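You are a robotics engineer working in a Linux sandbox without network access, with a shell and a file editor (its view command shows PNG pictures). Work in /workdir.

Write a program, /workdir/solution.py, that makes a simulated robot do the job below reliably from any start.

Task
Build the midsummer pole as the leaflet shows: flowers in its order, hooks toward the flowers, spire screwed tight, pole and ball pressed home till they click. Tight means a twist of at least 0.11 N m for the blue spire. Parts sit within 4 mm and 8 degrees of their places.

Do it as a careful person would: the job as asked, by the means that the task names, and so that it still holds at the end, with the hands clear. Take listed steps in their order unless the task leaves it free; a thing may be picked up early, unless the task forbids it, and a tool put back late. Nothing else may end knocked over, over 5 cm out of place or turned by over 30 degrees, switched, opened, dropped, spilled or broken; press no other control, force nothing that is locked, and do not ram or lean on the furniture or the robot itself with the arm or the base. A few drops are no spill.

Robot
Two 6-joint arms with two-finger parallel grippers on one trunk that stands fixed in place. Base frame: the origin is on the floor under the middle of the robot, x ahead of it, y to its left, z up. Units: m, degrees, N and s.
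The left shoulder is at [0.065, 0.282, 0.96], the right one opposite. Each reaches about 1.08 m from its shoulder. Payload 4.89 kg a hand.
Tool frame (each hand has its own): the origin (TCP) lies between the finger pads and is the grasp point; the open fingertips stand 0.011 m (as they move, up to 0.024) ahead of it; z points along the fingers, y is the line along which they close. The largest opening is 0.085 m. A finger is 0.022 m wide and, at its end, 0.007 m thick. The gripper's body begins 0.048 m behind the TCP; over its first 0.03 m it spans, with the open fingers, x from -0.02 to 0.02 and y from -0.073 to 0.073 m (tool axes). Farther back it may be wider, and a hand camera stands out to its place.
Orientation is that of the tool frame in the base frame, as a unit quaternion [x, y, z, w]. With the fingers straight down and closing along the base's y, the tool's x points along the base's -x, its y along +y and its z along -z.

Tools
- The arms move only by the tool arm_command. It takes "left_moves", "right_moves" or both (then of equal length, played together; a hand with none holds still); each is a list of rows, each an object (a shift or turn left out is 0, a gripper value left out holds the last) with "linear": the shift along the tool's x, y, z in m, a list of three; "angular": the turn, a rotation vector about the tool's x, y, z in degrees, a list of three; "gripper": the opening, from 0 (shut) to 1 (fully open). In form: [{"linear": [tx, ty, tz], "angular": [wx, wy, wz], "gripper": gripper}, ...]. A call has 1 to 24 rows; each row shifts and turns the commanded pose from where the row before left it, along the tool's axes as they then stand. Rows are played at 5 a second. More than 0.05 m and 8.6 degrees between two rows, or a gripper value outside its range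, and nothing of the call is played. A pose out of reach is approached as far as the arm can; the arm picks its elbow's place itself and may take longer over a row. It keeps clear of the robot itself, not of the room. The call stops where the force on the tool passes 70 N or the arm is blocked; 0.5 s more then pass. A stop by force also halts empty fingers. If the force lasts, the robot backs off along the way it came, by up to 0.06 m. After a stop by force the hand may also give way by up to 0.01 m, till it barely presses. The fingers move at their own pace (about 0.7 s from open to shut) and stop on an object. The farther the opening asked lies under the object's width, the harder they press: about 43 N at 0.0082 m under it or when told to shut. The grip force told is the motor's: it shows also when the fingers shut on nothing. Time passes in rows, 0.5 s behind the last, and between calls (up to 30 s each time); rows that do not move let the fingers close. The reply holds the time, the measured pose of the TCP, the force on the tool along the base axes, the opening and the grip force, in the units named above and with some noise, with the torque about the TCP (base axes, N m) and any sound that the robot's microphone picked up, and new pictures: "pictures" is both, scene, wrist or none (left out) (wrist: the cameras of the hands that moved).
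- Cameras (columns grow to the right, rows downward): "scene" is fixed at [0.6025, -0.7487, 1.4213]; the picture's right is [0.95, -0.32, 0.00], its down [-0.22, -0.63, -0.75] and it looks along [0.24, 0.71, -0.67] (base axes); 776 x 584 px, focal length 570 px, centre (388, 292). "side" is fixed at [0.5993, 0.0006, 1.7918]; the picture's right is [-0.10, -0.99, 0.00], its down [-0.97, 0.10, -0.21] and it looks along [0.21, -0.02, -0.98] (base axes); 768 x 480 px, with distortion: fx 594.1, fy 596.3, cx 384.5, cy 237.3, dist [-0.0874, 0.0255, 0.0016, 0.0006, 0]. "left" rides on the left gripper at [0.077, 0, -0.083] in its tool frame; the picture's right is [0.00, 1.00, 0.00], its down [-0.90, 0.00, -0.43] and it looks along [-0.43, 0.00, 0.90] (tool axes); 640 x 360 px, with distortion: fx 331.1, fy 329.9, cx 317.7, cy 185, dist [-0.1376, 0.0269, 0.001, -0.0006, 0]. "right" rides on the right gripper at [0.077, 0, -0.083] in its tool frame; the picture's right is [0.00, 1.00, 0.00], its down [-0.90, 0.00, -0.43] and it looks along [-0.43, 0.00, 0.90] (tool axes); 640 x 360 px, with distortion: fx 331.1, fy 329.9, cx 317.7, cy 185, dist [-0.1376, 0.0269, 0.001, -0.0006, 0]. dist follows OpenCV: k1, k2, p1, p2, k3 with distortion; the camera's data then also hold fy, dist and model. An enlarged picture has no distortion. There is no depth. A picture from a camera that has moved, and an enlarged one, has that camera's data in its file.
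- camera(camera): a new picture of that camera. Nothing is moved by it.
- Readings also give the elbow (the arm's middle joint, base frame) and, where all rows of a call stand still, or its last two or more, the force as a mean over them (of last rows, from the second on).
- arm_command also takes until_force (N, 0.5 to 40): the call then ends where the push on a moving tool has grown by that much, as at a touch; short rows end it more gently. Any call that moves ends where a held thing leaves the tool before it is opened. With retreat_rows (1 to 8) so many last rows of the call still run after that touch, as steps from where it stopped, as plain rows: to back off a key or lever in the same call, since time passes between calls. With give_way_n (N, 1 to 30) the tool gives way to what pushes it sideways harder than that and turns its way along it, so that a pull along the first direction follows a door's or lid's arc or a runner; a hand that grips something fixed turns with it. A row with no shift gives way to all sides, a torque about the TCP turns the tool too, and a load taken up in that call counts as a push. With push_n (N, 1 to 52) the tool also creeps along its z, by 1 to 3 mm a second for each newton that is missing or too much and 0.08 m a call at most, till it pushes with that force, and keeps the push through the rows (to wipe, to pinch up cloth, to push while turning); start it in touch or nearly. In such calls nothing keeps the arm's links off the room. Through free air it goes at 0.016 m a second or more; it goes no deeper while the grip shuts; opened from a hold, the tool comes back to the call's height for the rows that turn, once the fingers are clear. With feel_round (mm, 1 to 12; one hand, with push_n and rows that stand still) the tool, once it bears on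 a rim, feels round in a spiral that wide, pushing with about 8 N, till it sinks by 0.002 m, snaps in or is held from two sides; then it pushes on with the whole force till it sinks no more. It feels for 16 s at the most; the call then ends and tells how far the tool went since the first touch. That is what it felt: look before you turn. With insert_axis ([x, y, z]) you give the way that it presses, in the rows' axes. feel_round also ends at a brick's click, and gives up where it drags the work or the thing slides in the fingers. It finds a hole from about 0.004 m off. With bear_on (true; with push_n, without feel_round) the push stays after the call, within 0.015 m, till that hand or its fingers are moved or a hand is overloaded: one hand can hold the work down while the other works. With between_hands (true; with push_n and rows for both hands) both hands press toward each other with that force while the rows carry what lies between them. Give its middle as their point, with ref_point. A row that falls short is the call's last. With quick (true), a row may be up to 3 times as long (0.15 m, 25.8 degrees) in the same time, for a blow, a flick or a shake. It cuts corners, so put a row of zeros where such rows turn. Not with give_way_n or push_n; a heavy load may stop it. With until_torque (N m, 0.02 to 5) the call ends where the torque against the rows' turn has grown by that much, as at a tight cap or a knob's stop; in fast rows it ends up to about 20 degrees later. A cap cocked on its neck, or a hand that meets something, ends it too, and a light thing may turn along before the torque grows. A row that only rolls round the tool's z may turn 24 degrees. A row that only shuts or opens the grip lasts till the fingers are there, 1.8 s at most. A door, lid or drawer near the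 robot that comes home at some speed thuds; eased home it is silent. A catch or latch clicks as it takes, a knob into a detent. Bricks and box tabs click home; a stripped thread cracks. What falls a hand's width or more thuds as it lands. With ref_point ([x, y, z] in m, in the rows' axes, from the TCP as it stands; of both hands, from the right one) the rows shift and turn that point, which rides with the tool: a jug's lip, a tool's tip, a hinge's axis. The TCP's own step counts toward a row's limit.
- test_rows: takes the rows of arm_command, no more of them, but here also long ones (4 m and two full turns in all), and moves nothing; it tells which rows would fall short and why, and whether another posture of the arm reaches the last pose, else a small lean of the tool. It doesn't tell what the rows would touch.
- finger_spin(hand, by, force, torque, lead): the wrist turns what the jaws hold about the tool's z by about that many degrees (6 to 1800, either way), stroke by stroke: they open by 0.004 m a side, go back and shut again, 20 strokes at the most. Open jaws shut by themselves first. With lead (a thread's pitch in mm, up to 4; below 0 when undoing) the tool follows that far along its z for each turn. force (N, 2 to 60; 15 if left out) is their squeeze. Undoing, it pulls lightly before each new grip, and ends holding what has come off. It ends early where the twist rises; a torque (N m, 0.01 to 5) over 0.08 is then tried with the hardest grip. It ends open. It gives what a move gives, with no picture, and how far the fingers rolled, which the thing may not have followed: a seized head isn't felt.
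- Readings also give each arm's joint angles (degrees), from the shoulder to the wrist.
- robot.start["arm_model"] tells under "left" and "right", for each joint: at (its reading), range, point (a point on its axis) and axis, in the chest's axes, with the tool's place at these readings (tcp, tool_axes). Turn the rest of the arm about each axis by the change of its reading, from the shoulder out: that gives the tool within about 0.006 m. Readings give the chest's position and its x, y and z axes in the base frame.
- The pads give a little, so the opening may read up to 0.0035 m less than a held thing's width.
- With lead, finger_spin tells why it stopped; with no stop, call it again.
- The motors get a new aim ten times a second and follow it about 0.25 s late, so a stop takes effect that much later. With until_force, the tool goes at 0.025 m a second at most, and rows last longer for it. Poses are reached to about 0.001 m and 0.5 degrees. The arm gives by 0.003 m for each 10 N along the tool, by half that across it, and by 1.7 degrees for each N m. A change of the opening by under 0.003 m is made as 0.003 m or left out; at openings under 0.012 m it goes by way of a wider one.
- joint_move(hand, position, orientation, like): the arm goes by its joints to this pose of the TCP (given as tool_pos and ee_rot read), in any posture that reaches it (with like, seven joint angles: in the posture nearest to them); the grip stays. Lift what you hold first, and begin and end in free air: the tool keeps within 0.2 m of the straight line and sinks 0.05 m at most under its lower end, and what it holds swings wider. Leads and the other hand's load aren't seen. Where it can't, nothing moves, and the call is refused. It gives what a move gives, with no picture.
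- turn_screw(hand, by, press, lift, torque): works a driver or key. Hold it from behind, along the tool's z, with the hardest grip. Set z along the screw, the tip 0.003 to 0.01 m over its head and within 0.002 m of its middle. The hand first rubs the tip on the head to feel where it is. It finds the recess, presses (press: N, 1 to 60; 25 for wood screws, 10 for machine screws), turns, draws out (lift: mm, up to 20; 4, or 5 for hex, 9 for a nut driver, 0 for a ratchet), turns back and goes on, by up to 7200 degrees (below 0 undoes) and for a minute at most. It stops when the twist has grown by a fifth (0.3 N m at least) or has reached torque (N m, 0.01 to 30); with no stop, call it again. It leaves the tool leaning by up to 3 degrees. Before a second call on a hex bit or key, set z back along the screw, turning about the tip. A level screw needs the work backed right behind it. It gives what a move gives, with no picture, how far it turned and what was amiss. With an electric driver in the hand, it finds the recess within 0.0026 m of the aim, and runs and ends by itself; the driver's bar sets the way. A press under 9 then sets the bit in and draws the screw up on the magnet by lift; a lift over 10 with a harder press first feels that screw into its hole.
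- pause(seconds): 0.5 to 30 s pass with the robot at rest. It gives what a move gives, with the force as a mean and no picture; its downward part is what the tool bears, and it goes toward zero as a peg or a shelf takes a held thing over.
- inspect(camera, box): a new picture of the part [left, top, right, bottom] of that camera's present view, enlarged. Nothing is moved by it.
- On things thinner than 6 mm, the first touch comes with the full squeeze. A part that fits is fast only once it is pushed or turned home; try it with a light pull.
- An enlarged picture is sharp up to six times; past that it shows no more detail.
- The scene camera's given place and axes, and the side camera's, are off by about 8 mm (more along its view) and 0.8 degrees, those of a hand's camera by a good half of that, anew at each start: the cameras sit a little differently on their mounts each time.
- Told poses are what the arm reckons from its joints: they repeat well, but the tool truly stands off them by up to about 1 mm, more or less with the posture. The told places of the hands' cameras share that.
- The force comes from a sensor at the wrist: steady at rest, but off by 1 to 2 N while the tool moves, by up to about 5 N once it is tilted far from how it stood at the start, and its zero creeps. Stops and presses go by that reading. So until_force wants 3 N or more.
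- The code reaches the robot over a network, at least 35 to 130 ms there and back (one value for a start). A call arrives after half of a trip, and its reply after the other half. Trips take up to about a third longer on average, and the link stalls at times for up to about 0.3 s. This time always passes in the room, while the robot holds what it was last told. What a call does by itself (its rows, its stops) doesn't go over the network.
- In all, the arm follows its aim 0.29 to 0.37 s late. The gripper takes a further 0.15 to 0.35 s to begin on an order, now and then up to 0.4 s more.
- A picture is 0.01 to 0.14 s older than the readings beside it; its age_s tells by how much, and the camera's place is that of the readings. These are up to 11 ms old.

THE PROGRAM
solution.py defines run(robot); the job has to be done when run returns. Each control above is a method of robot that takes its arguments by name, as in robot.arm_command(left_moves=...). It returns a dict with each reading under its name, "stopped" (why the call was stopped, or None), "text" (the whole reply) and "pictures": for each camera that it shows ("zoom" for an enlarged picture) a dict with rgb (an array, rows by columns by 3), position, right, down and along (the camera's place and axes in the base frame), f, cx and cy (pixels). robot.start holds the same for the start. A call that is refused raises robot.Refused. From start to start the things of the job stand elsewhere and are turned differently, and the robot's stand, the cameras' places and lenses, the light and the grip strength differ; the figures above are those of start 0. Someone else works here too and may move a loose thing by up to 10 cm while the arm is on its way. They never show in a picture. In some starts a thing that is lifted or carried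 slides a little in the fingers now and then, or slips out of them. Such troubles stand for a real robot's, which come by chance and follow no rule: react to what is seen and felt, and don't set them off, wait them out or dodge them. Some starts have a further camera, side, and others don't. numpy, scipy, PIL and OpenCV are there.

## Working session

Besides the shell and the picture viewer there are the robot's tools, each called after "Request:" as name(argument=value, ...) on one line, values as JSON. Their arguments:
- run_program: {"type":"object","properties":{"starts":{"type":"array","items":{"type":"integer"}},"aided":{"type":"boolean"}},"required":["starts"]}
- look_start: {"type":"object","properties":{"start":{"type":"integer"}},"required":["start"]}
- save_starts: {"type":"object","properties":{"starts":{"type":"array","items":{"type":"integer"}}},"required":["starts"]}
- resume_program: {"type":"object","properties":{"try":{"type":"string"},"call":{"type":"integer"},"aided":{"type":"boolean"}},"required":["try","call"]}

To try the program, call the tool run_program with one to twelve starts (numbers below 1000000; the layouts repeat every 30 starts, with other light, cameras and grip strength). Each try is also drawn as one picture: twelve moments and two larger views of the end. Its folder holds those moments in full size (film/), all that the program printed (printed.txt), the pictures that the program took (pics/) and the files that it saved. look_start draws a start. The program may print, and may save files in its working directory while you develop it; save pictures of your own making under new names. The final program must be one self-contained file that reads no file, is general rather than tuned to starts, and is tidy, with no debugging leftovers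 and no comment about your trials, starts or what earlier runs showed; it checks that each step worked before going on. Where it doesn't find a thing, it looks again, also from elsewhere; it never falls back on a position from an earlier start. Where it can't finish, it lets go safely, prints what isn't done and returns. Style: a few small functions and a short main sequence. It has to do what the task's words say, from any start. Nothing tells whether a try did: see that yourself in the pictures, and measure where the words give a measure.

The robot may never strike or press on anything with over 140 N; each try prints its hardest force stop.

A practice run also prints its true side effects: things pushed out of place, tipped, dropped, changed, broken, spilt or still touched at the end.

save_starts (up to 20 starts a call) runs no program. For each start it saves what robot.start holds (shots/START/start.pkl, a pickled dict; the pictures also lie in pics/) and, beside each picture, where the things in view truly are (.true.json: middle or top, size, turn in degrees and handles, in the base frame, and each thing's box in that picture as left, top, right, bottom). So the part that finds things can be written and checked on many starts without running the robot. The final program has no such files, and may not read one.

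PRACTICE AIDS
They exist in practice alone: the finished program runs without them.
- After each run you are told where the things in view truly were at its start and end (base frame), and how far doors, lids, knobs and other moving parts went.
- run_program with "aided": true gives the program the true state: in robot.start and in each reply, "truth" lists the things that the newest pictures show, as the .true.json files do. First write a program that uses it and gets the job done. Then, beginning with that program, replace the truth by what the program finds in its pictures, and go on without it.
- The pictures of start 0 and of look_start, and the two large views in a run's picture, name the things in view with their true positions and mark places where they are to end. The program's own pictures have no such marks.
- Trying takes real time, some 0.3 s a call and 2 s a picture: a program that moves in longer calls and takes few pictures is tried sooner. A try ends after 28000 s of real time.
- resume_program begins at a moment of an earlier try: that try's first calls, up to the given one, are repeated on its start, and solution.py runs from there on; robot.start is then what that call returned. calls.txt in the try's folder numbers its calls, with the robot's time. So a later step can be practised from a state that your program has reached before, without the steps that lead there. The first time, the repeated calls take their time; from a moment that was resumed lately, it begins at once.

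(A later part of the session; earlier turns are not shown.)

```bash
cd /workdir/dev; cat src/c_vision.py src/d_arm.py
```

```text
# ---------------------------------------------------------------- seeing

# hue from, hue to, saturation from, saturation to, least brightness (the table's being 1)
COLOURS = {
    'green': (62, 150, .27, 1, .04), 'wood': (20, 64, .15, .56, .15), 'blue': (205, 240, .38, 1, .04),
    'purple': (252, 300, .3, 1, .04), 'pink': (312, 352, .2, 1, .2), 'red': (-8, 12, .6, 1, .12),
    'orange': (15, 32, .58, 1, .12), 'yellow': (34, 60, .52, 1, .08), 'white': (0, 360, 0, .2, .4),
    'pale': (0, 360, 0, .28, .25), 'heart': (34, 60, .3, 1, .2), 'steel': (0, 360, 0, .3, 0),
}


def camera_pose(picture):
    pose = shift(*picture['position'])
    pose[:3, :3] = Rotation.from_matrix(np.transpose([picture[axis] for axis in ('right', 'down', 'along')])).as_matrix()
    return pose


def sample(image, pixels, outside=0):
    pixels = np.float32(pixels)
    return cv2.remap(image, pixels[..., 0], pixels[..., 1], cv2.INTER_LINEAR, borderValue=outside)


class View:
    """One enlarged picture, sorted into colours."""

    def __init__(self, picture, mount, grey, distance):
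        self.told, self.f = camera_pose(picture), picture['f']
        self.pose = self.told @ mount
        self.centre = np.array([picture['cx'], picture['cy']])
        self.pixel = distance / self.f
        rgb = cv2.GaussianBlur(picture['rgb'].astype(np.float32), (0, 0), 0.8)
        plain = (rgb.min(2) > .75 * rgb.max(2)) & (rgb.max(2) > 70)
        self.grey = np.median(rgb[plain], 0) if grey is None else grey
        self.rgb = rgb / self.grey
        self.hue, self.saturation, self.brightness = cv2.split(cv2.cvtColor(self.rgb, cv2.COLOR_RGB2HSV))
        self.masks = {'gripper': np.float32((self.brightness < .45) & (self.saturation < .25))}

    def flattened(self, image, operation, size):
        """The image without its dark or bright spots that are smaller than size (mm)."""
        width = int(min(size * MM / self.pixel, 200)) | 1
        return cv2.morphologyEx(image, operation, np.ones((width, width)))

    def mask(self, colour):
        if colour not in self.masks:
            if colour == 'hole':
                inside = ((self.brightness < .8 * self.flattened(self.brightness, cv2.MORPH_CLOSE, 30))
                          & (self.mask('green') + self.mask('gripper') > 0))
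            elif colour == 'bright':
                whiteness = self.rgb.min(2)
                inside = (whiteness > 1.1 * self.flattened(whiteness, cv2.MORPH_OPEN, 36)) & (self.mask('white') > 0)
            else:
                first, last, dull, vivid, dark = COLOURS[colour]
                inside = (((self.hue - first) % 360 <= last - first) & (self.brightness >= dark)
                          & (self.saturation >= dull) & (self.saturation <= vivid))
            self.masks[colour] = np.float32(inside)
        return self.masks[colour]

    def project(self, points, pose=np.eye(4)):
        seen = apply(inv(self.pose) @ pose, points)
        return seen[..., :2] / np.maximum(seen[..., 2:], .02) * self.f + self.centre


def outline(shape, pose, view):
    """The shape's outline in a view, by colour: points in the shape's frame, and outward normals."""
    cover = np.zeros(view.hue.shape, np.uint8)
    rims = {}
    for colour, cloud in shape:
        pixels = view.project(cloud, pose)
        ring = cv2.convexHull(np.float32(pixels), returnPoints=False)[:, 0]
        ring = np.r_[ring, ring[0]]
        sides = np.diff(pixels[ring], axis=0)
        way = np.r_[0, np.cumsum(norm(sides, axis=1))]
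        marks = np.linspace(0, way[-1], int(np.clip(way[-1] * view.pixel / (1.5 * MM), 16, 200)), False)
        along = sides[np.searchsorted(way, marks, 'right') - 1]
        points = np.stack([np.interp(marks, way, cloud[ring, k]) for k in range(3)], 1)
        normals = along[:, ::-1] * (1, -1) / norm(along, axis=1)[:, None]
        rims.setdefault(colour, []).append(np.c_[points, normals])
        if colour not in MARKS:
            cv2.fillConvexPoly(cover, np.int32(pixels[ring] * 16), 1, shift=4)
    for colour, rim in rims.items():
        points, normals = np.hsplit(np.vstack(rim), [3])
        beyond = np.rint(view.project(points, pose) + 2 * normals).astype(int)
        keep = ((beyond >= 4) & (beyond < np.array(cover.shape[::-1]) - 4)).all(1)
        if colour not in MARKS:
            keep[keep] = cover[beyond[keep, 1], beyond[keep, 0]] == 0
        if keep.any():
            yield colour, points[keep], normals[keep]


def edges(shape, pose, view, span):
    """Looks across the outline, up to span (m) either way, for an edge with the right colour inside.

    Gives the outline's points, their normals, the pixels of their edges, and the number of
    points that the gripper does not hide.
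    """
    found, looked = [np.zeros((0, 7))], 0
    step = max(span / view.pixel / 8, .6)
    places = np.arange(-9, 10)
    for colour, points, normals in outline(shape, pose, view):
        pixels = view.project(points, pose)
        lines = pixels[:, None] + np.arange(-11.5, 12)[:, None] * step * normals[:, None]
        rgb = sample(view.rgb, lines)
        inside, hidden, tone = (uniform_filter1d(values, 3, axis=1)[:, 1:-1] for values in (
            sample(view.mask(colour), lines), sample(view.mask('gripper'), lines, 1), np.log(rgb + .1)))
        change = tone[:, 3:] - tone[:, :-3]
        contrast = norm(change - .7 * change.mean(2, keepdims=True), axis=2)    # shading counts for less than tint
        strength = inside[:, :-3] * (1 - .5 * inside[:, 3:]) * contrast / (contrast + .1)
        best = np.argmax(strength - .015 * np.abs(places), 1)
        rows = np.arange(len(best))
        near = best[:, None] + np.arange(5)
        steepness = np.sum(np.diff(rgb, axis=1) ** 2, 2)[rows[:, None], near] ** 2 + 1e-12
        offset = np.average(near - 11, 1, steepness) * step
        sharp = strength[rows, best] > .22
        if colour != 'hole':
            sharp &= hidden[rows, best + 3] < .6
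            looked -= np.sum((hidden[:, 12] > .5) & ~sharp)
        looked += len(rows)
        found.append(np.c_[points, normals, pixels + offset[:, None] * normals][sharp])
    return *np.hsplit(np.vstack(found), [3, 5]), looked


def misses(pose, view, points, normals, pixels):
    """How far (m) the outline stands off the edges, and how that changes with the pose."""
    local = inv(view.pose) @ pose
    seen = apply(local, points)
    flat = seen[:, :2] / seen[:, 2:]
    miss = np.sum((flat - (pixels - view.centre) / view.f) * normals, 1) * seen[:, 2]
    slope = np.c_[normals, -np.sum(normals * flat, 1)] @ local[:3, :3]
    return miss, np.c_[slope, np.cross(points, slope)]


@dataclass
class Match:
    """A fitted pose. For each view: the outline points that match, those looked for, and its drift."""
    pose: np.ndarray = None
    matched: np.ndarray = 0
    looked: np.ndarray = 0
    drifts: list = ()

    @property
    def share(self):
        return np.sum(self.matched) / (np.sum(self.looked) + 10)


def fit(shape, guess, views, frame, freedom, spans=(8, 8, 5, 3, 2, 1.2, 1.2), drift=0):
    """Moves the shape onto its edges in the views.

    freedom tells how far it may stray from the guess along and about the frame's axes (mm, degrees),
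    drift how far each view may see it sideways of where the others do (mm).
    """
    spread = np.r_[np.multiply(freedom[:3], MM), np.radians(freedom[3:]), [drift * MM] * 2 * len(views)]
    stiffness = 1 / np.maximum(spread, 1e-6) ** 2
    shape = [(colour, apply(inv(frame) @ guess, cloud)) for colour, cloud in shape]
    pose, sideways, drifts = frame, np.zeros((len(views), 2)), [np.eye(4)] * len(views)
    for span in np.multiply(spans, MM):
        points, normals, pixels, looked = zip(*(edges(shape, own @ pose, view, span) for view, own in zip(views, drifts)))
        for _ in range(2):
            each, slopes = zip(*map(misses, drifts @ pose, views, points, normals, pixels))
            miss, slope = np.concatenate(each), np.c_[np.vstack(slopes), block_diag(*normals)]
            weight = 1 / (1 + (3 * miss / span) ** 2) ** 2 / MM ** 2
            pull = slope.T @ (weight * miss) + stiffness * np.r_[as_six(inv(frame) @ pose), sideways.ravel()]
            step = -np.linalg.solve(slope.T * weight @ slope + np.diag(stiffness), pull)
            pose, sideways = pose @ nudge(step[:6]), sideways + step[6:].reshape(-1, 2)
            drifts = [shift(*view.pose[:3, :2] @ way) for view, way in zip(views, sideways)]
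    matched = [np.sum(np.abs(miss) < max(.7 * MM, 1.2 * view.pixel)) for miss, view in zip(each, views)]
    return Match(pose @ inv(frame) @ guess, matched, looked, drifts)


def best_of(matches):
    return max(matches, key=lambda match: match.share, default=Match())


def refit(shape, guess, views, frame, freedom, jumps, drift=0):
    """The best of a close fit at the guess and of wider ones that start from these jumps of the frame."""
    return best_of([fit(shape, guess, views, frame, freedom, (3, 3, 2, 1.2, 1.2), drift)]
                   + [fit(shape, frame @ jump @ inv(frame) @ guess, views, frame @ jump, freedom, drift=drift)
                      for jump in jumps])


def fit_resting(kind, guess, views):
    """Fits a part that rests on something, by sliding and turning it there."""
    freedom = (15, 15, 0, 0, 0, 30 * bool(kind.symmetry or guess[2, 2] < .99))
    angles = range(0, kind.symmetry, 20) if 0 < kind.symmetry <= 90 else (0,)
    return best_of(fit(kind.shape, guess @ turn('z', angle), views, shift(*kind.middle(guess)), freedom,
                       (14, 9, 6, 3, 2, 1.2, 1.2)) for angle in angles)


def fit_freely(kind, guess, views):
    """Fits a part that may lean or perch, from views of several sides."""
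    return refit(kind.shape, guess, views, shift(*kind.middle(guess)), (10, 10, 10, 15, 15, 15),
                 [shift(z=rise * MM) for rise in (-6, 0, 6, 12)])


CELL = 3
GRID = block(range(540, 1180, CELL), range(-640, 640, CELL), (0,)).reshape(214, -1, 3)


def occupancy(colour, z, views):
    """For each cell of the grid at the level z, the share of the views that show the colour there."""
    pixels = [view.project(GRID + (0, 0, z)) for view in views]
    votes = sum(sample(view.mask(colour), spots) for view, spots in zip(views, pixels))
    voters = sum(1 - sample(view.mask('gripper'), spots, 1) for view, spots in zip(views, pixels))
    return votes / (voters + 2)


def guesses(kind, rest, views, mask):
    """Poses at which the section of the part's body fills a patch of the mask, with none of it around."""
    z = kind.middle(rest)[2]
    filled = occupancy(mask, z, views)
    body = apply(rest, kind.filling(kind.shape[0][0]))
    section = body[np.abs(body[:, 2] - z) < 4 * MM]
    radius = int(norm(section[:, :2], axis=1).max() / MM / CELL)
    margin = 3 + radius // 8
    half = radius + margin + 2
    period = kind.symmetry if rest[2, 2] > .99 else 360
    long = radius > 5 and period >= 180
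    yaws, scores = range(0, 180, 6) if long else (0,), []
    for yaw in yaws:
        inner = np.zeros((2 * half + 1,) * 2, np.float32)
        inner[tuple(np.rint(apply(turn('z', yaw), section)[:, :2].T / MM / CELL + half).astype(int))] = 1
        inner = cv2.morphologyEx(inner, cv2.MORPH_CLOSE, np.ones((3, 3)))
        outer = cv2.dilate(inner, np.ones((2 * margin + 1,) * 2)) - inner
        scores.append(cv2.filter2D(filled, -1, inner / inner.sum() - outer / outer.sum()))
    score, yaw = np.max(scores, 0), np.take(yaws, np.argmax(scores, 0))
    peaks = (score == cv2.dilate(score, np.ones((13, 13)))) & (score > max(.3 * score.max(), .05))
    centre = shift(*section.mean(0)[:2])
    for k in np.argsort(-score[peaks])[:16]:
        for extra in range(0, 360, 180 if long else 45) if period == 360 else (0,):
            yield shift(*GRID[peaks][k]) @ turn('z', yaw[peaks][k]) @ centre @ turn('z', extra) @ inv(centre) @ rest


def search(kind, views, rests=(), possible=lambda pose: True):
    """Places where the views may show such a part, standing as supplied or in one of the rests; the best first."""
    colour = kind.shape[0][0]
    masks = {'white': ['bright'], 'green': ['green', 'hole'][:1 + bool(rests)]}.get(colour, [colour])
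    matches = [fit_resting(kind, guess, views) for rest in (kind.supplied, *rests) for mask in masks
               for guess in guesses(kind, rest, views, mask) if possible(guess)]
    return sorted((match for match in matches if possible(match.pose)), key=lambda match: -match.share)


def calibrate(foot, views_by_arm):
    """Finds how the cameras truly sit on their hands from views of the foot; gives the mounts and the foot's pose."""
    spread = np.r_[np.tile([4 * MM] * 3 + [np.radians(.5)] * 3, 2), 1, 1, 1]
    views = sum(views_by_arm, [])

    def unpack(values):
        mounts = [nudge(six) for six in values[:12].reshape(2, 6)]
        for mount, own in zip(mounts, views_by_arm):
            for view in own:
                view.pose = view.told @ mount
        return mounts, foot @ nudge(np.r_[values[12:14], 0, 0, 0, values[14]])

    def errors(values):
        pose = unpack(values)[1]
        return np.concatenate([misses(pose, view, *seen[:3])[0] / MM for view, seen in zip(views, found)]
                              + [2 * values / spread])

    values = np.zeros(15)
    for span in (14, 14, 8, 4, 2, 1.5):
        pose = unpack(values)[1]
        found = [edges(FOOT.shape, pose, view, span * MM) for view in views]
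        values = least_squares(errors, values, x_scale=MM, loss='cauchy', f_scale=span / 4).x
    return unpack(values)


# ---------------------------------------------------------------- arms

REACH = 0.812               # longest way from shoulder to wrist that is used
STANDOFF = shift(z=-.06)    # from where a hand comes to a grip, and to where it draws back


@cache
def gripper_boxes(opening):
    """The gripper as boxes in the tool frame (lowest and highest corner), for an opening in mm."""
    half, tip = opening / 2, fingertips(max(opening - 12, 0))
    finger = [((-11, half, tip - 8), (11, half + 7, tip)), ((-11, half, tip - 37), (11, half + 12.5, tip - 8)),
              ((-14, half, -48), (14, half + 24, tip - 37))]
    other = [((a[0], -b[1], a[2]), (b[0], -a[1], b[2])) for a, b in finger]
    body = [((-20, -73, -85), (20, 73, -48)), ((-56, -73, -300), (45, 73, -85)), ((45, -22, -124), (104, 22, -90))]
    return np.array(finger + other + body) * MM


def gap(points, pose, boxes):
    """The least distance from boxes that ride on the pose to the points; the table, being well known, counts less."""
    local = apply(inv(pose), points)
    local = local[((local > boxes.min((0, 1)) - .03) & (local < boxes.max((0, 1)) + .03)).all(1), None]
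    lowest = pose[2, 3] + (boxes * pose[2, :3]).min(1).sum(1).min()
    return min(np.maximum(boxes[:, 0] - local, local - boxes[:, 1]).max(2).min(initial=.03), lowest - TABLE + 4 * MM
               if lowest > TABLE - MM else -1)


class Arm:
    """One arm with its hand and its camera."""

    def __init__(self, robot, side):
        self.robot, self.side, self.outward = robot, side, 1 if side == 'left' else -1
        self.read(robot.start)
        self.heard = ''
        self.home = shift(.58, .36 * self.outward, 1.06) @ aim(-20 * self.outward, 20)
        self.lens = robot.start['pictures'][side]
        self.camera = inv(self.pose) @ camera_pose(self.lens)
        self.mount, self.grey = np.eye(4), None
        self.part = self.grip = self.hold = None    # what it holds, how, and the tool's pose in that part's frame

    @property
    def holding(self):
        return self.part is not None and 1 < self.opening < self.grip.width + 4

    def read(self, reply):
        self.pose = shift(*reply[f'{self.side}_tool_pos'])
        self.pose[:3, :3] = Rotation.from_quat(reply[f'{self.side}_ee_rot']).as_matrix()
        self.opening = reply[f'{self.side}_opening'] / MM
        self.force, self.twist = np.array(reply[f'{self.side}_ft_force']), reply[f'{self.side}_ft_torque'][2]

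    def follow(self, poses, opening=None, **options):
        """Plays the poses as rows; tells whether nothing stopped it."""
        steps = [as_six(inv(before) @ pose) for before, pose in zip([self.pose] + poses, poses)]
        rows = [{'linear': step[:3].tolist(), 'angular': np.degrees(step[3:]).tolist()} for step in steps]
        if opening is not None:
            rows[0]['gripper'] = opening / 85
        for first in range(0, len(rows), 24):
            reply = self.robot.arm_command(**{f'{self.side}_moves': rows[first:first + 24]}, **options)
            self.read(reply)
            self.heard += reply['text'].partition('heard')[2]
            if reply['stopped']:
                return False
        return True

    def move(self, target, bulge=(0, 0, 0), **options):
        return self.follow(route(self.pose, target, bulge, 28 if self.part else 45) + [target], **options)

    def set_fingers(self, opening):
        self.follow([self.pose], opening)

    def eye_on(self, point, distance, azimuth, tilt):
        """The tool pose from which the camera looks at the point."""
        return shift(*point) @ aim(azimuth, tilt) @ shift(*-apply(self.camera, (0, 0, distance)))

    def view(self, point, height):
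        """An enlarged picture of the point that is at least so high (m) there, if the lens allows."""
        seen = apply(inv(self.pose @ self.camera), point)
        size = np.array(self.lens['rgb'].shape[1::-1])
        half = size / 2 * min(height / seen[2] * self.lens['f'] / size[1], 1)
        centre = np.clip(seen[:2] / seen[2] * self.lens['f'] + (self.lens['cx'], self.lens['cy']), half, size - half)
        reply = self.robot.inspect(camera=self.side, box=[round(edge) for edge in (*centre - half, *centre + half)])
        view = View(reply['pictures']['zoom'], self.mount, self.grey, seen[2])
        self.grey = view.grey
        return view

    def posture(self, pose):
        """For a tool pose: the way from shoulder to wrist, the last joint's angle, and points along the arm."""
        along = pose[:3, 2]
        hand = pose[:3, 3] - .242 * along
        shoulder = np.array([.06, .42 * self.outward, .96])
        way = hand - shoulder
        pan = np.arctan2(way[1], way[0]) + self.outward * np.arcsin(min(.133 / norm(way[:2]), 1))
        across = np.array([-np.sin(pan), np.cos(pan), 0])
        link = np.cross(along, across) / norm(np.cross(along, across))
        wrist = hand - .1 * link + .133 * self.outward * across
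        points = [*np.linspace(pose[:3, 3], hand, 4), hand - .1 * link, *np.linspace(wrist, shoulder, 6)[:3]]
        return norm(wrist - shoulder), heading((-link @ pose[:3, 0], link @ pose[:3, 1])), np.array(points)

    def strain(self, pose):
        """How awkward a tool pose is; over 100 if the arm cannot take it."""
        stretch, roll, points = self.posture(pose)
        sideways = abs(pose[:3, 2] @ (points[5] - points[4])) > .12     # the wrist's axes would fall in line
        impossible = stretch > REACH or abs(roll) > 160 or sideways or points[4, 2] < TABLE + .08
        return abs(roll) / 60 + 100 * max(stretch - .77, 0) + 100 * impossible

    def room(self, pose, opening, points):
        """How far gripper and wrist stand from the points."""
        wrist = cdist(self.posture(pose)[2][4:7], points[points[:, 2] > TABLE + .1]).min(initial=1) - .07
        return min(gap(points, pose, gripper_boxes(round(opening))), wrist)
```

```bash
cd /workdir/dev; cat src/e_bench.py
```

```text
# ---------------------------------------------------------------- the bench

# Points looked at from above: x, y (both for the left hand), azimuth and tilt. Later rounds look from elsewhere.
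LOOKOUTS = [((.84, .27, -45, 6), (.98, .27, 0, 8), (.77, .20, 0, -12)),
            ((.72, .08, 10, -12), (.90, .42, -20, 10), (.88, .02, -70, 15))]
CALIBRATION = ((-20, 8), (15, 30), (-60, 40))     # azimuths and tilts from which the foot is looked at
ELBOW_ROOM = .17    # least distance between the two arms' middle lines


class Bench:
    """The two arms, the parts, and what is known about where they are."""

    def __init__(self, robot):
        self.arms = [Arm(robot, 'left'), Arm(robot, 'right')]
        self.foot, self.parts = leaflet()
        self.racks = [Part('rack', kind) for kind in RACKS]

    def other(self, arm):
        return self.arms[arm is self.arms[0]]

    def obstacles(self, without=None):
        absent = [without] + [arm.part for arm in self.arms]
        return np.vstack([apply(part.pose, part.kind.solid) for part in [self.foot] + self.racks + self.parts
                          if part.pose is not None and part not in absent] or [np.zeros((0, 3))])

    def apart(self, arm, pose):
        """How far the arm is from the other one when its tool has that pose."""
        other = self.other(arm)
        return cdist(arm.posture(pose)[2], other.posture(other.pose)[2]).min()

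    def clear_way(self, arm, target, opening):
        """The bulge of the shortest way to the target that is in reach and keeps clear of things."""
        points = self.obstacles()

        def room(pose):
            free = min(arm.room(pose, opening, points), self.apart(arm, pose) - ELBOW_ROOM + .025)
            if not arm.part:
                return free
            load = np.array([[arm.part.kind.solid.min(0), arm.part.kind.solid.max(0)]])
            return min(free, gap(points, pose @ inv(arm.hold), load))

        ends = [(end[:3, 3], room(end) - 2 * MM) for end in (arm.pose, target)]
        options = []
        for back, rise in sorted(product((0, .1, .2, .3), (0, .05, .1, .16, .24, .32)), key=norm):
            fault = 0
            for pose in route(arm.pose, target, (-back, 0, rise))[:-1]:
                wanted = min(.025, *(free + .1 * norm(pose[:3, 3] - end) for end, free in ends))
                fault += max(wanted - room(pose), 0) + .01 * (arm.strain(pose) > 100)
            options.append((fault, (-back, 0, rise)))
            if not fault:
                break
        return min(options)[1]

    def travel(self, arm, target, opening=None):
        """Moves a hand through free air, after sending the other hand home if it is in the way."""
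        other = self.other(arm)
        if min(self.apart(arm, pose) for pose in route(arm.pose, target)) < ELBOW_ROOM and not other.part:
            other.move(other.home, self.clear_way(other, other.home, other.opening))
        if not arm.move(target, self.clear_way(arm, target, opening or arm.opening), opening=opening):
            raise Mishap(f'the {arm.side} arm was stopped on its way')

    def look(self, arm, point, distance, azimuth, tilt, height=1):
        """A picture of the point; the hand leans more or keeps farther off where it has to."""
        points = self.obstacles()
        poses = [arm.eye_on(point, distance + farther, azimuth * arm.outward, tilt + more)
                 for more, farther in product((0, 15, 30), (0, .06, .12))]
        self.travel(arm, min(poses, key=lambda pose: arm.strain(pose) > 100 or arm.room(pose, 85, points) < .02))
        return arm.view(point, height)

    def overviews(self):
        """Yields rounds of pictures of the whole table."""
        for lookouts in LOOKOUTS:
            yield [self.look(arm, (x, y * arm.outward - .04, TABLE), .45, azimuth, tilt)
                   for arm in self.arms for x, y, azimuth, tilt in lookouts]

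    def vacancy(self, kind):
        """A test of whether such a part, at some pose, would rest on something without being in it."""
        tree = cKDTree(self.obstacles())

        def vacant(pose):
            body = apply(pose, kind.solid)
            below = (*kind.middle(pose)[:2], body[:, 2].min())
            borne = below[2] < TABLE + .012 or tree.query(below)[0] < 6 * MM
            return borne and np.mean(tree.query(body, distance_upper_bound=4 * MM)[0] < 1) < .4
        return vacant

    def take_stock(self, views):
        """Finds the racks and the loose parts that stand as supplied, the surest first."""
        loose = self.racks + [part for part in self.parts if not part.placed]
        for part in loose:
            part.found = None
        matches = [(kind, match) for kind in dict.fromkeys(part.kind for part in loose)
                   for match in search(kind, views, possible=self.vacancy(kind)) if match.share > .38]
        for kind, match in sorted(matches, key=lambda pair: -pair[1].share):
            part = next((part for part in loose if part.kind is kind and part.found is None), None)
            if part and self.vacancy(kind)(match.pose):
                part.found = match.pose

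    def examine(self, kind, spot):
        """Looks at the spot from three sides for such a part, which may lean any way."""
        arm, vacant = self.arms[int(spot[1] < self.foot.pose[1, 3])], self.vacancy(kind)
        views = [self.look(arm, spot, .24, azimuth, tilt, .06 + np.ptp(kind.solid, axis=0).max())
                 for azimuth, tilt in ((-55, 20), (0, -5), (45, 15))]
        leads = search(kind, views, kind.resting({*kind.lies, *range(0, 181, 30)}, (0, 11, 24)),
                       lambda pose: norm(kind.middle(pose) - spot) < .05 and vacant(pose))
        return best_of(fit_freely(kind, lead.pose, views) for lead in leads[:10])

    def find(self, part):
        """Looks for a part that is not where it was: it may lie any way up on the table, the foot or a rack."""
        kind = part.kind
        for views in self.overviews():
            self.take_stock(views)
            part.found = None
            leads = search(kind, views, kind.resting((0, *kind.lies), (0, 24)), self.vacancy(kind))
            spots = [kind.middle(lead.pose) for lead in leads if lead.share > .17]
            for spot in [spot for k, spot in enumerate(spots) if cdist([spot], spots[:k] or [(0, 0, 0)]).min() > .03][:4]:
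                match = self.examine(kind, spot)
                if match.share > .45:
                    part.found = match.pose
                    return
        raise Mishap(f'the {part.name} is not found')

    def find_foot(self, views):
        """Looks for the foot anew, near where it was."""
        before = self.foot.pose
        match = best_of([fit_resting(FOOT, before, views)]
                        + search(FOOT, views, possible=lambda pose: close(pose, before, 150, 60)))
        if match.share > .2:
            self.foot.found = match.pose

    def survey(self):
        """Calibrates the cameras on the foot, then finds the parts."""
        for views in self.overviews():
            foot = best_of(match for view in views for match in search(FOOT, [view]))
            if foot.share > .3:
                break
        else:
            raise Mishap('the foot is not found')
        closer = [[self.look(arm, apply(foot.pose, (-.02, 0, .024)), .32, azimuth, tilt, .22)
                   for azimuth, tilt in CALIBRATION] for arm in self.arms]
        guess = max(foot.pose, foot.pose @ shift(-.04) @ turn('z', 180),
                    key=lambda pose: sum(fit_resting(FOOT, pose, [view]).share for view in sum(closer, [])))
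        mounts, self.foot.found = calibrate(guess, [closer[0] + views[:3], closer[1] + views[3:]])
        for arm, mount in zip(self.arms, mounts):
            arm.mount = mount
        self.take_stock(views)


# ---------------------------------------------------------------- choosing a grip

@dataclass
class Plan:
    """How to move a part from one pose to another."""
    cost: float
    arm: Arm = None
    grip: Grip = None
    take: np.ndarray = None         # the tool's pose on the part at the first pose
    hold: np.ndarray = None         # and at the second, which may differ by a symmetry of the part
    stopover: np.ndarray = None     # the second pose, if it is not the seat


def handling(bench, part, pose, rise=45):
    """A function that tells how well an arm can use a grip on the part at that pose: the cost, and the tool's pose on it."""
    points = np.vstack([bench.obstacles(without=part), apply(pose, part.kind.solid)])
    points = points[norm(points - pose[:3, 3], axis=1) < .45]

    @cache
    def best(arm, grip):
        options = [(100, None)]
        for hold in (symmetry @ grip.pose for symmetry in part.kind.turns):
            tool = pose @ hold
            if abs(tool[2, 1]) < .3 and tool[2, 2] < .1:
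                cost = max(arm.strain(tool), arm.strain(shift(z=rise * MM) @ tool)) + 30 * abs(tool[2, 1])
                if cost < 100:
                    room = min(arm.room(at, grip.opening, points) for at in (tool, tool @ STANDOFF)) / MM
                    options.append((cost + max(5 - room, 0) ** 2 + 100 * (room < 1), hold))
        return min(options, key=lambda option: option[0])
    return best


def cheapest(bench, part, here, there, mounting=True):
    """The best plan from one handling to another."""
    best = Plan(100)
    for grip, arm in product(sorted(part.kind.grips, key=lambda grip: grip.rank), bench.arms):
        cost = grip.rank / (1 if mounting else 10) + 5 - 10 * part.pose[1, 3] * arm.outward
        if cost < best.cost and cost + here(arm, grip)[0] < best.cost:
            (first, take), (second, hold) = here(arm, grip), there(arm, grip)
            best = min(best, Plan(cost + first + second, arm, grip, take, hold), key=lambda plan: plan.cost)
    return best


def stopovers(bench, part):
    """Yields poses in which the part could be put down on free patches of the table."""
    tree = cKDTree(bench.obstacles(without=part)[:, :2])
    spots = list(block((700, 750, 800), range(-440, 441, 40), (0,)))
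    spots.sort(key=lambda spot: norm((spot - part.pose[:3, 3])[:2]) - 5 * min(tree.query(spot[:2])[0], .1))
    rests = part.kind.resting((0,) * (not part.kind.stands) + part.kind.lies)
    for spot, rest, yaw in product(spots[:6], rests, sorted(range(-180, 180, 30), key=abs)):
        pose = shift(*spot) @ turn('z', yaw) @ rest
        body = apply(pose, part.kind.solid)[:, :2]
        if tree.query(body)[0].min() > .015 and body[:, 0].min() > .63:
            yield pose


def plan(bench, part):
    """The best plan that takes the part to its seat, or else to a stopover where it can be gripped anew."""
    here, seat = handling(bench, part, part.pose), handling(bench, part, part.seat, part.kind.depth + 3)
    best = cheapest(bench, part, here, seat)
    for pose in stopovers(bench, part) if best.cost > 45 else ():
        between = handling(bench, part, pose)
        first = cheapest(bench, part, here, between, mounting=False)
        if first.arm:
            first.cost += 5 + min(cheapest(bench, part, between, seat).cost, 75 - 5 * pose[2, 2])
            first.stopover = pose
            best = min(best, first, key=lambda plan: plan.cost)
        if best.cost < 50:
            break
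    if not best.arm:
        raise Mishap(f'there is no room to take the {part.name}')
    return best
```

```bash
cd /workdir/dev; cat src/f_job.py; cat z_dev.py; cat build.sh; cat ed.py
```

```text
# ---------------------------------------------------------------- the steps

TIGHT = .13     # twist (N m) that has to be felt on the spire
GIVE = .4 * MM  # how far a newton bends the arm and the pole
STROKE = (1, 2, 4, 6, 9, *range(12, 69, 4), 70, 71)      # degrees, eased at both ends


def approach(bench, part):
    """Brings a hand before the part and looks closely where it is; gives the plan for it."""
    kind = part.kind
    for _ in range(6):
        if part.found is None:
            bench.find(part)
        first, views = plan(bench, part), []
        arm, ready = first.arm, part.pose @ first.take @ STANDOFF
        if kind is POLE:    # only its square top shows how it is turned
            views = [bench.look(arm, apply(part.pose, (0, 0, .2)), .24, azimuth, 25, .12) for azimuth in (-35, 10)]
        bench.travel(arm, ready, first.grip.opening)
        views.append(arm.view(kind.middle(part.pose), .04 + np.ptp(kind.solid[:, 1:], axis=0).max()))
        match = fit_resting(kind, part.pose, views)
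        needed = .3 if norm(kind.middle(match.pose) - kind.middle(part.pose)) < 4 * MM else .55
        part.found = match.pose if match.matched[-1] > needed * (match.looked[-1] + 10) else None
        if part.found is not None:
            for way in plan(bench, part), first:
                if way.arm is arm and close(ready, part.pose @ way.take @ STANDOFF, 15, 16):
                    return way
    raise Mishap(f'the {part.name} is not seen clearly')


def grasp(bench, part):
    """Closes a hand on the part; gives the plan for it."""
    way = approach(bench, part)
    arm, target = way.arm, part.pose @ way.take
    arm.move(target @ STANDOFF, opening=way.grip.opening)
    arm.move(target, until_force=8)
    arm.part, arm.grip, arm.hold, arm.heard = part, way.grip, way.hold, ''
    if close(arm.pose, target, 3, 3):
        arm.set_fingers(0)
    if abs(arm.opening - way.grip.width) > 4:
        let_go(arm)
        part.found = None
        raise Mishap(f'the fingers missed the {part.name}')
    return way


def check_grip(arm):
    if not arm.holding:
        raise Mishap(f'the {arm.part.name} is not in the hand')


def withdraw(arm):
    """Lifts the held part clear of what it rests on, or off its seat."""
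    kind, seat = arm.part.kind, arm.part.seat
    off = kind.middle(arm.pose @ inv(arm.hold)) - kind.middle(seat)
    if norm(off[:2]) > .015 or off[2] < -.015:
        arm.move(shift(z=.045) @ arm.pose)
    elif arm.move(shift(z=(kind.depth + kind.waits[1]) * MM - off[2]) @ arm.pose, until_force=8):
        arm.move(shift(*-kind.waits[0] * MM * seat[:3, 0]) @ arm.pose, until_force=8)


def let_go(arm):
    arm.set_fingers(min(arm.grip.opening, arm.grip.width + 10))
    arm.part = None
    arm.move(arm.pose @ STANDOFF)


def put_down(bench, arm, pose):
    bench.travel(arm, shift(z=.04) @ pose @ arm.hold)
    check_grip(arm)
    arm.follow(line(arm.pose, (0, 0, -.045), 3), until_force=4)
    arm.part.found = pose
    let_go(arm)


def fetch(bench, part):
    """Gets the part into a hand that can mount it, with a change of grip on the table if need be; gives the arm."""
    for _ in range(4):
        way = grasp(bench, part)
        withdraw(way.arm)
        check_grip(way.arm)
        if way.stopover is None:
            return way.arm
        put_down(bench, way.arm, way.stopover)
    raise Mishap(f'there is no grip to mount the {part.name} with')


def watch(bench, arm, part):
    """Sets the other hand's camera on the seat, about square to the working hand."""
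    other = bench.other(arm)
    working = heading((part.seat @ arm.hold)[:3, 2])
    azimuth = arm.outward * np.clip(arm.outward * working + 100, 25, 80)
    spot = apply(part.seat, (0, 0, (part.kind.depth + 15) * MM))
    poses = [other.eye_on(spot, distance, azimuth, tilt) for distance, tilt in product((.33, .38, .45), (42, 52, 62))]
    pose = max(poses, key=lambda pose: min(bench.apart(other, pose), ELBOW_ROOM) - (other.strain(pose) > 100))
    if not close(other.pose, pose, 20, 8):
        bench.travel(other, pose)


def register(bench, parent, views):
    """Finds the parent, with what is on it, in the views, and trims each view to agree with that."""
    shape = [(colour, apply(inv(parent.pose) @ part.pose, cloud)) for part in [bench.foot] + bench.parts
             if part is parent or part.parent is parent and part.placed for colour, cloud in part.kind.shape]
    freedom = (8, 8, 0, 0, 0, 5 * (parent.kind.symmetry == 360))
    match = refit(shape, parent.pose, views, shift(*parent.pose[:3, 3]), freedom, [np.eye(4)], drift=.7)
    if match.share < .35:
        bench.find_foot([arm.view(bench.foot.pose[:3, 3], 1) for arm in bench.arms])
        raise Mishap(f'the {parent.name} is not where it was')
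    if parent.kind in BARS:
        bench.foot.found = shift(*(match.pose - parent.pose)[:3, 3]) @ bench.foot.pose
        parent.settle(match.pose)
    else:
        bench.foot.found = match.pose @ inv(parent.pose) @ bench.foot.pose
    for view, drift in zip(views, match.drifts):
        view.pose = inv(drift) @ view.pose


def measure(bench, arm, part):
    """Sees the part, in the hand or on its seat, from the working hand and from the side; gives its pose."""
    kind = part.kind

    def expected():
        return arm.pose @ inv(arm.hold) if arm.part else part.seat

    watch(bench, arm, part)
    spot = (apply(part.seat, (0, 0, kind.depth * MM)) + apply(expected(), (0, 0, kind.waist * MM / 2))) / 2
    views = [hand.view(spot, .12 + np.ptp(kind.solid[:, 1]) / 4) for hand in (arm, bench.other(arm))]
    register(bench, part.parent, views)
    guess = expected()
    frame = shift(*kind.middle(guess)) @ turn('z', heading(arm.pose[:3, 2]))
    freedom = (6, 3, 6, 2, 6, 6 * bool(kind.symmetry))
    sags = [shift(z=-sag * MM) for sag in ((0, 7, 14, 21) if arm.part else (0, -7))]
    match = refit(kind.shape, guess, views, frame, freedom, sags)
    if match.share < .25:
        raise Mishap(f'the {part.name} is not seen')
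    return match.pose


def align(bench, arm, part):
    """Brings the part before its seat and finds how it sits in the fingers."""
    kind = part.kind
    waiting = shift(-kind.waits[0] * MM, 0, (kind.depth + kind.waits[1]) * MM)
    for _ in range(4):
        before = part.seat @ waiting @ arm.hold
        bench.travel(arm, before)
        check_grip(arm)
        arm.hold = inv(measure(bench, arm, part)) @ arm.pose
        if close(before, part.seat @ waiting @ arm.hold, 5, 7):
            return
    raise Mishap(f'the {part.name} does not hold still')


def lower(arm, part):
    """Lowers the part onto its seat, feeling for the way in if it catches."""
    kind = part.kind

    def height():
        return (arm.pose @ inv(arm.hold) - part.seat)[2, 3]

    if not arm.move(part.seat @ shift(z=(kind.depth + min(kind.waits[1], 3)) * MM) @ arm.hold, until_force=5):
        raise Mishap(f'the {part.name} met something')
    for _ in range(2):
        slow = min(height() + 1.5 * MM, .024)
        poses = line(arm.pose, (0, 0, -slow), 1.5)
        arm.follow(poses + line(poses[-1], (0, 0, slow - height() - 1.6 * MM), 5), until_force=6)
        check_grip(arm)
        if height() < 5.5 * MM:
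            return
        arm.follow([arm.pose] * 3, push_n=6, feel_round=3, insert_axis=(-arm.pose[2, :3]).tolist())
        if height() < 5.5 * MM:
            return
    raise Mishap(f'the {part.name} does not go in')


def click(arm, part):
    for force in (18, 25, 32):
        if 'snap' not in arm.heard:
            arm.follow(line(arm.pose, (0, 0, -.016), 1), until_force=force)
    if 'snap' not in arm.heard:
        raise Mishap(f'the {part.name} did not click')


def stroke(bench, arm, part):
    """Turns the spire by one stroke; gives the twist that it ends against, or None if the grip is poor."""

    def turned(angles):
        axis = shift(*part.seat[:3, 3])
        return [axis @ turn('z', -angle) @ inv(axis) @ arm.pose for angle in angles]

    def give_way(force):    # the spire pulls the shut fingers toward its true axis
        across = arm.pose[:3, 1] * (1, 1, 0)
        bench.foot.found = shift(*GIVE * (force @ across) * across) @ bench.foot.pose

    start = shift(*part.seat[:3, 3]) @ turn('z', 35 - 20 * arm.outward) @ arm.grip.pose
    arm.move(start)
    if not close(arm.pose, start, 1.2, 2):
        arm.move(start)
    force = arm.force
    arm.set_fingers(0)
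    if abs(arm.opening - arm.grip.width) > 2:
        return None
    give_way(arm.force - force)
    stopped = not arm.follow(turned(STROKE), until_torque=.2)
    if stopped:     # a stop backs off a little
        arm.follow(turned((2.5, 5)))
    force, twist = arm.force, arm.twist
    arm.set_fingers(arm.grip.width + 10)
    give_way(force - arm.force)
    return stopped * (twist - arm.twist)


def screw(bench, arm, part):
    """Turns the spire down until two strokes in a row end against more than the twist asked, and lets go."""
    bench.travel(bench.other(arm), bench.other(arm).home)
    arm.set_fingers(arm.grip.width + 10)
    for _ in range(3):
        twists = [0]
        while len(twists) < 25 and min(twists[-2:]) < TIGHT and (twist := stroke(bench, arm, part)) is not None:
            twists.append(twist)
        let_go(arm)
        bench.find_foot([bench.look(arm, bench.foot.pose[:3, 3], .42, -15, 10)])    # it may have turned along
        part.found = part.seat
        if min(twists[-2:]) >= TIGHT:
            return
        bench.travel(arm, part.seat @ arm.hold @ STANDOFF)
        arm.move(part.seat @ arm.hold, until_force=8)
    let_go(arm)
    part.found = None
    raise Mishap('the spire does not get tight')


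def confirm(bench, arm, part):
    """Checks by eye that a part that is only set in, or hung on, sits in its place."""
    part.found = measure(bench, arm, part)
    joint = shift(z=min(part.kind.waist, part.kind.depth) * MM)
    if not close(part.found @ joint, part.seat @ joint, 4, 7):
        raise Mishap(f'the {part.name} is not in its place')


def mount(bench, part):
    arm = next((arm for arm in bench.arms if arm.part), None) or fetch(bench, part)
    align(bench, arm, part)
    lower(arm, part)
    part.found = part.seat
    if part.kind is SPIRE:
        screw(bench, arm, part)
    elif part.kind.clicks:
        click(arm, part)
        let_go(arm)
    else:
        let_go(arm)
        confirm(bench, arm, part)
    part.settle(part.found)


def install(bench, part):
    """Mounts the part; after a mishap it draws back and tries again."""
    for _ in range(5):
        try:
            return mount(bench, part)
        except Mishap as trouble:
            print(f'Trouble: {trouble}.')
            for arm in bench.arms:
                if arm.holding:
                    withdraw(arm)
                elif arm.part:
                    part.found = part.seat if norm((arm.pose - part.seat)[:2, 3]) < .06 else None
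                    let_go(arm)
    raise Mishap(f'the {part.name} could not be mounted')


def stand_back(bench):
    """Puts down what is still in a hand, and takes both hands clear."""
    for arm in sorted(bench.arms, key=lambda arm: arm.part is None):
        try:
            if arm.part:
                ways = ((*handling(bench, arm.part, pose)(arm, arm.grip), pose) for pose in stopovers(bench, arm.part))
                _, arm.hold, pose = next((way for way in ways if way[0] < 100), (0, arm.hold, arm.part.found))
                put_down(bench, arm, pose)
            bench.travel(arm, arm.home)
        except (Mishap, arm.robot.Refused) as trouble:
            print(f'The {arm.side} hand could not be taken clear: {trouble}.')


def run(robot):
    bench = Bench(robot)
    try:
        bench.survey()
        for part in bench.parts:
            install(bench, part)
    except (Mishap, robot.Refused) as trouble:
        print(f'Stopped: {trouble}. Not done:', ', '.join(part.name for part in bench.parts if not part.placed))
    stand_back(bench)


# ======== development wrapper (not part of the final program)
import pickle as _pk, sys as _sys, time as _time, traceback as _tb
np.set_printoptions(precision=1, suppress=True, linewidth=220)
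_OUT = open('out.txt', 'w'); _REC = []; _ST = dict(n=OPTS.get('call', 0), t=0, part='survey', quiet=0)
def _P(*a): print(*a, file=_OUT, flush=True)
def _yaw(P): return np.degrees(np.arctan2(-P[0, 1], P[1, 1]))
def _d(A, B):
    D = as_six(inv(A) @ B); return f'{(B-A)[:3,3]*1000} {np.degrees(A[:3,:3]@D[3:])}'
def _desc(P): z = P[:3, 2]; return '%.0f/%.0f%s' % (heading(z), np.degrees(np.arccos(np.clip(-z[2], -1, 1))), '^' * int(P[2, 0] > 0))
def _who():
    f = _sys._getframe(2); o = []
    while f and len(o) < 2:
        if f.f_code.co_name not in ('follow', 'move', 'call', '<listcomp>', '<genexpr>', 'wrapped'): o.append(f.f_code.co_name)
        f = f.f_back
    return '<'.join(o)
class _Proxy:
    def __init__(s, r): s.r = r; s.start = r.start; s.Refused = r.Refused
    def __getattr__(s, name):
        def call(**k):
            r = getattr(s.r, name)(**k); _ST['n'] += 1
            if name == 'inspect': _ST['pic'] = r['pictures']['zoom']
            elif 'time' in r:
                h = _ST['h'] = 'left' if 'left_moves' in k else 'right' if 'right_moves' in k else _ST['h']; _ST['t'] = r['time']
                ex = [l.split('; the commanded')[0][:150] for l in r['text'].split('\n') if not l.startswith(('time', 'left_', 'right_', 'chest')) and 'joints allow' not in l]
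                _P(f"  {_ST['n']} t={r['time']} {h[0]} {_who()} n={len(k.get(h+'_moves',()))} p={np.array(r[h+'_tool_pos'])*1000} F={np.array(r[h+'_ft_force'])} T={r[h+'_ft_torque']} o={r[h+'_opening']*1000:.1f}", *ex)
            return r
        return call
_View = View
class View(_View):
    def __init__(s, picture, *a):
        super().__init__(picture, *a); s.n = _ST['n']; s.canvas = picture['rgb'].copy(); s.k = 0; s.name = f"v{s.n:03d}_{_ST['part'].replace(' ','')}.jpg"
        s.meta = dict(n=s.n, pic={k: v for k, v in picture.items() if k != 'rgb'}, grey=s.grey, distance=s.pixel * s.f)
        cv2.imwrite(s.name, s.canvas[::-1, ::-1, ::-1])
def _draw(shape, pose, v, col):
    for c, p, n in outline(shape, pose, v):
        for u in v.project(p, pose): cv2.circle(v.canvas, tuple(np.int32(u * 16).tolist()), 6, col, -1, cv2.LINE_AA, 4)
    cv2.imwrite(v.name, v.canvas[::-1, ::-1, ::-1], [1, 92])
_fit, _search, _rest, _measure, _plan, _install, _cal, _stock, _find, _pick = fit, search, fit_resting, measure, plan, install, calibrate, Bench.take_stock, Bench.find, fetch
_refit = refit
def refit(shape, guess, views, *a, **k):
    m = _refit(shape, guess, views, *a, **k); _ST['last'] = views
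    if k:
        _P(f"    reg {[v.n for v in views]} {_d(guess,m.pose)} {m.share:.2f} {np.array(m.matched)} drift {np.array([norm(d[:3,3]) for d in m.drifts])*1000}")
        for v, d in zip(views, m.drifts): _draw(shape, d @ m.pose, v, (0, 255, 255))
    return m
_best = best_of
def best_of(m): _ST['best'] = r = _best(m); return r
def _quiet(f, *a, **k):
    _ST['quiet'] += 1
    try: return f(*a, **k)
    finally: _ST['quiet'] -= 1
def _note(what, views, **k): _REC.append(dict(what=what, part=_ST['part'], views=[dict(v.meta, pose=v.pose) for v in views], **k))
def search(kind, views, rests=(), possible=lambda pose: True):
    t = _time.time(); r = _quiet(_search, kind, views, rests, possible); _ST.setdefault('r', {})[kind] = r
    if len(rests):
        top = sorted(r, key=lambda m: -m.share)[:5]; _note('search', views, poses=[(m.pose, m.share) for m in r])
        _P(f"  search {[v.n for v in views]} cpu {_time.time()-t:.0f}", *[f"{kind.middle(m.pose)*1000} up{m.pose[2,2]:.2f} {m.share:.2f}|" for m in top])
        for v in views:
            if top: _draw(kind.shape, top[0].pose, v, (255, 255, 0))
    return r
def fit_resting(kind, guess, views):
    m = _quiet(_rest, kind, guess, views)
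    if not _ST['quiet']:
        _P(f"    rest {[v.n for v in views]} {_d(guess,m.pose)} {m.share:.2f} {np.array(m.matched)}"); _note('rest', views, guess=guess, pose=m.pose)
        for v in views: _draw(kind.shape, m.pose, v, (255, 0, 255))
    return m
def _take(s, views):
    _stock(s, views); parts = s.racks + [p for p in s.parts if not p.placed]; _note('stock', views, name=[p.name for p in parts], pose=[p.found for p in parts])
    for part in parts:
        ok = part.found is not None
        _P(f"  stock {part.name}", *((part.found[:3, 3] * 1000, '%.0f' % _yaw(part.found)) if ok else ('NO',)), sorted([int(x.share * 100) for x in _ST['r'][part.kind]])[::-1][:4])
        if ok:
            for v in views: _draw(part.kind.shape, part.found, v, (255, 0, 255))
Bench.take_stock = _take
def _fnd(s, part):
    _P('  find', part.name); _find(s, part); _P('  found', part.name, part.kind.middle(part.found) * 1000, 'axis', part.found[:3, 2].round(2).tolist())
Bench.find = _fnd
def fetch(bench, part):
    arm = _pick(bench, part); drops = OPTS.get('drop', {}); drops = drops.get(_KEY, {})
    for name in list(drops):
        if name in part.name:
            share = drops.pop(name); lean = 0
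            if isinstance(share, list): share, lean = share
            if name == 'white' and isinstance(share, tuple):
                bench.foot.found = shift(*share[:2]) @ bench.foot.pose @ turn('z', share[2]); _P('  INJECTED foot error'); continue
            target = part.seat @ shift(-part.kind.waits[0] * MM, 0, (part.kind.depth + part.kind.waits[1]) * MM) @ arm.hold
            poses = route(arm.pose, target, bench.clear_way(arm, target, arm.opening), 28)
            arm.follow(poses[:max(int(len(poses) * share), 1)])
            if lean: arm.follow([arm.pose @ turn('y', a) for a in np.linspace(0, lean, 13)[1:]])
            _P('  INJECTED DROP at', arm.pose[:3, 3] * 1000); arm.set_fingers(arm.grip.width + 12); arm.set_fingers(0)
    return arm
import os as _os
_KEY = int(_os.getcwd().rsplit('start', 1)[1]) if 'start' in _os.getcwd() else -1
def calibrate(foot, vv):
    for k, v in enumerate(vv): _note('cal', v, arm=k, guess=foot)
    m, P = _cal(foot, vv); _P('  calibrate', *[as_six(x) * 1000 for x in m], P[:3, 3] * 1000, _yaw(P))
    for v in sum(vv, []): _draw(FOOT.shape, P, v, (0, 255, 255))
    return m, P
_view = Arm.view
def _v(s, *a):
    v = _view(s, *a); _ST.setdefault('views', []).append(dict(v.meta, pose=v.pose)); return v
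Arm.view = _v
def measure(bench, arm, part):
    _ST['views'] = []; rec = dict(what='measure', part=part.name, guess=arm.pose @ inv(arm.hold) if arm.part else part.seat, parent=part.parent.pose, seat=part.seat, tool=arm.pose, views=_ST['views']); _REC.append(rec)
    try: rec['pose'] = r = _measure(bench, arm, part)
    finally: _ST['views'] = []
    _P('   measure vs seat', _d(part.seat, r), '| vs guess', _d(rec['guess'] if arm.part else part.seat, r), 'held' if arm.part else 'free', '%.2f' % _ST['best'].share, np.array(_ST['best'].matched))
    for v in _ST['last']: _draw(part.kind.shape, r, v, (255, 0, 255))
    return r
def plan(bench, part):
    t = _time.time(); r = _plan(bench, part); to = part.seat if r.stopover is None else r.stopover
    _P(f"   plan {r.arm.side} c{r.cost:.0f} w{r.grip.width}/{r.grip.opening} {_desc(part.pose@r.take)} > {_desc(to@r.hold)}", '' if r.stopover is None else f'stopover {to[:3,3]*1000} up{to[2,2]:.1f} yaw {_yaw(to):.0f}', f"cpu {_time.time()-t:.1f}")
    return r
def _save(bench):
    _pk.dump(_REC, open('rec.pkl', 'wb'))
    _pk.dump(dict(racks=[r.found for r in bench.racks], parts={p.name: (p.found, p.placed, p.slack) for p in [bench.foot] + bench.parts}, arms=[(a.mount, a.grey) for a in bench.arms]), open(f"state{_ST['n']:03d}.pkl", 'wb'))
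def install(bench, part):
    _ST['part'] = part.name; _ST['bench'] = bench
    if part.placed or _ST.get('over') or any(k in part.name for k in OPTS.get('skip', ())): return
    _save(bench); _P(f"== {part.name} after call {_ST['n']} t={_ST['t']}")
    try: _install(bench, part)
    except Mishap as e:
        _P('!! MISHAP', e)
        _r = bench.arms[0].robot.r.camera(camera='scene')['pictures']['scene']['rgb']; _ST['n'] += 1; cv2.imwrite(f"v{_ST['n']:03d}_scene.jpeg", _r[..., ::-1])
        if not OPTS.get('go_on') or part.kind in (POLE, LONG_BAR, SLEEVE, SHORT_BAR, SPIRE): raise
        for arm in bench.arms:
            if arm.part: let_go(arm)
        part.placed = True
    _ST['over'] = part.name == OPTS.get('stop')
_Mishap = Mishap.__init__
def _mi(s, *a): _Mishap(s, *a); _P('! mishap:', *a)
Mishap.__init__ = _mi
if 'state' in OPTS:
    def _load(s):
        S = _pk.load(open(OPTS['state'], 'rb'))
        for r, x in zip(s.racks, S['racks']): r.found = x
        for p in [s.foot] + s.parts: p.found, p.placed, p.slack = S['parts'][p.name]; p.slack = np.zeros(6) + p.slack * (np.size(p.slack) > 1)
        for a, x in zip(s.arms, S['arms']): a.mount, a.grey = x
    Bench.survey = _load
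_run = run
def run(robot):
    t = _time.time()
    if 'state' in OPTS:
        S0 = _pk.load(open(OPTS['state'].rsplit('/', 1)[0] + '/start.pkl', 'rb')); cur = dict(robot.start)
        init = Arm.__init__
        def _init(s, r, side):
            r.start = S0; init(s, r, side); s.read(cur)
        Arm.__init__ = _init
    else: S0 = {k: v for k, v in robot.start.items() if k != 'truth'}
    _pk.dump(S0, open('start.pkl', 'wb'))
    try: _run(_Proxy(robot))
    except Exception: _P(_tb.format_exc()); print(_tb.format_exc()[-400:])
    _pk.dump(_REC, open('rec.pkl', 'wb'))
    if 'bench' in _ST: _save(_ST['bench'])
    _P(f"END t={_ST['t']} real={_time.time()-t:.0f}")
#!/bin/bash
# build.sh            -> clean solution.py ; build.sh "dict(...)" -> with the development wrapper
cd /workdir; cat dev/src/[a-y]_*.py > solution.py
if [ -n "$1" ]; then printf '\n\nOPTS = %s\n' "$1" >> solution.py; cat dev/z_dev.py >> solution.py; fi
python -m py_compile solution.py && wc -l solution.py
def sub(f,a,b):
    p='/workdir/dev/'+(f if f.startswith('z_') else 'src/'+f); s=open(p).read(); assert s.count(a)==1,(f,a,s.count(a)); open(p,'w').write(s.replace(a,b))
def cut(f,a,b,new):
    p='/workdir/dev/'+(f if f.startswith('z_') else 'src/'+f); s=open(p).read(); i=s.index(a); j=s.index(b,i+1); open(p,'w').write(s[:i]+new+s[j:])
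```

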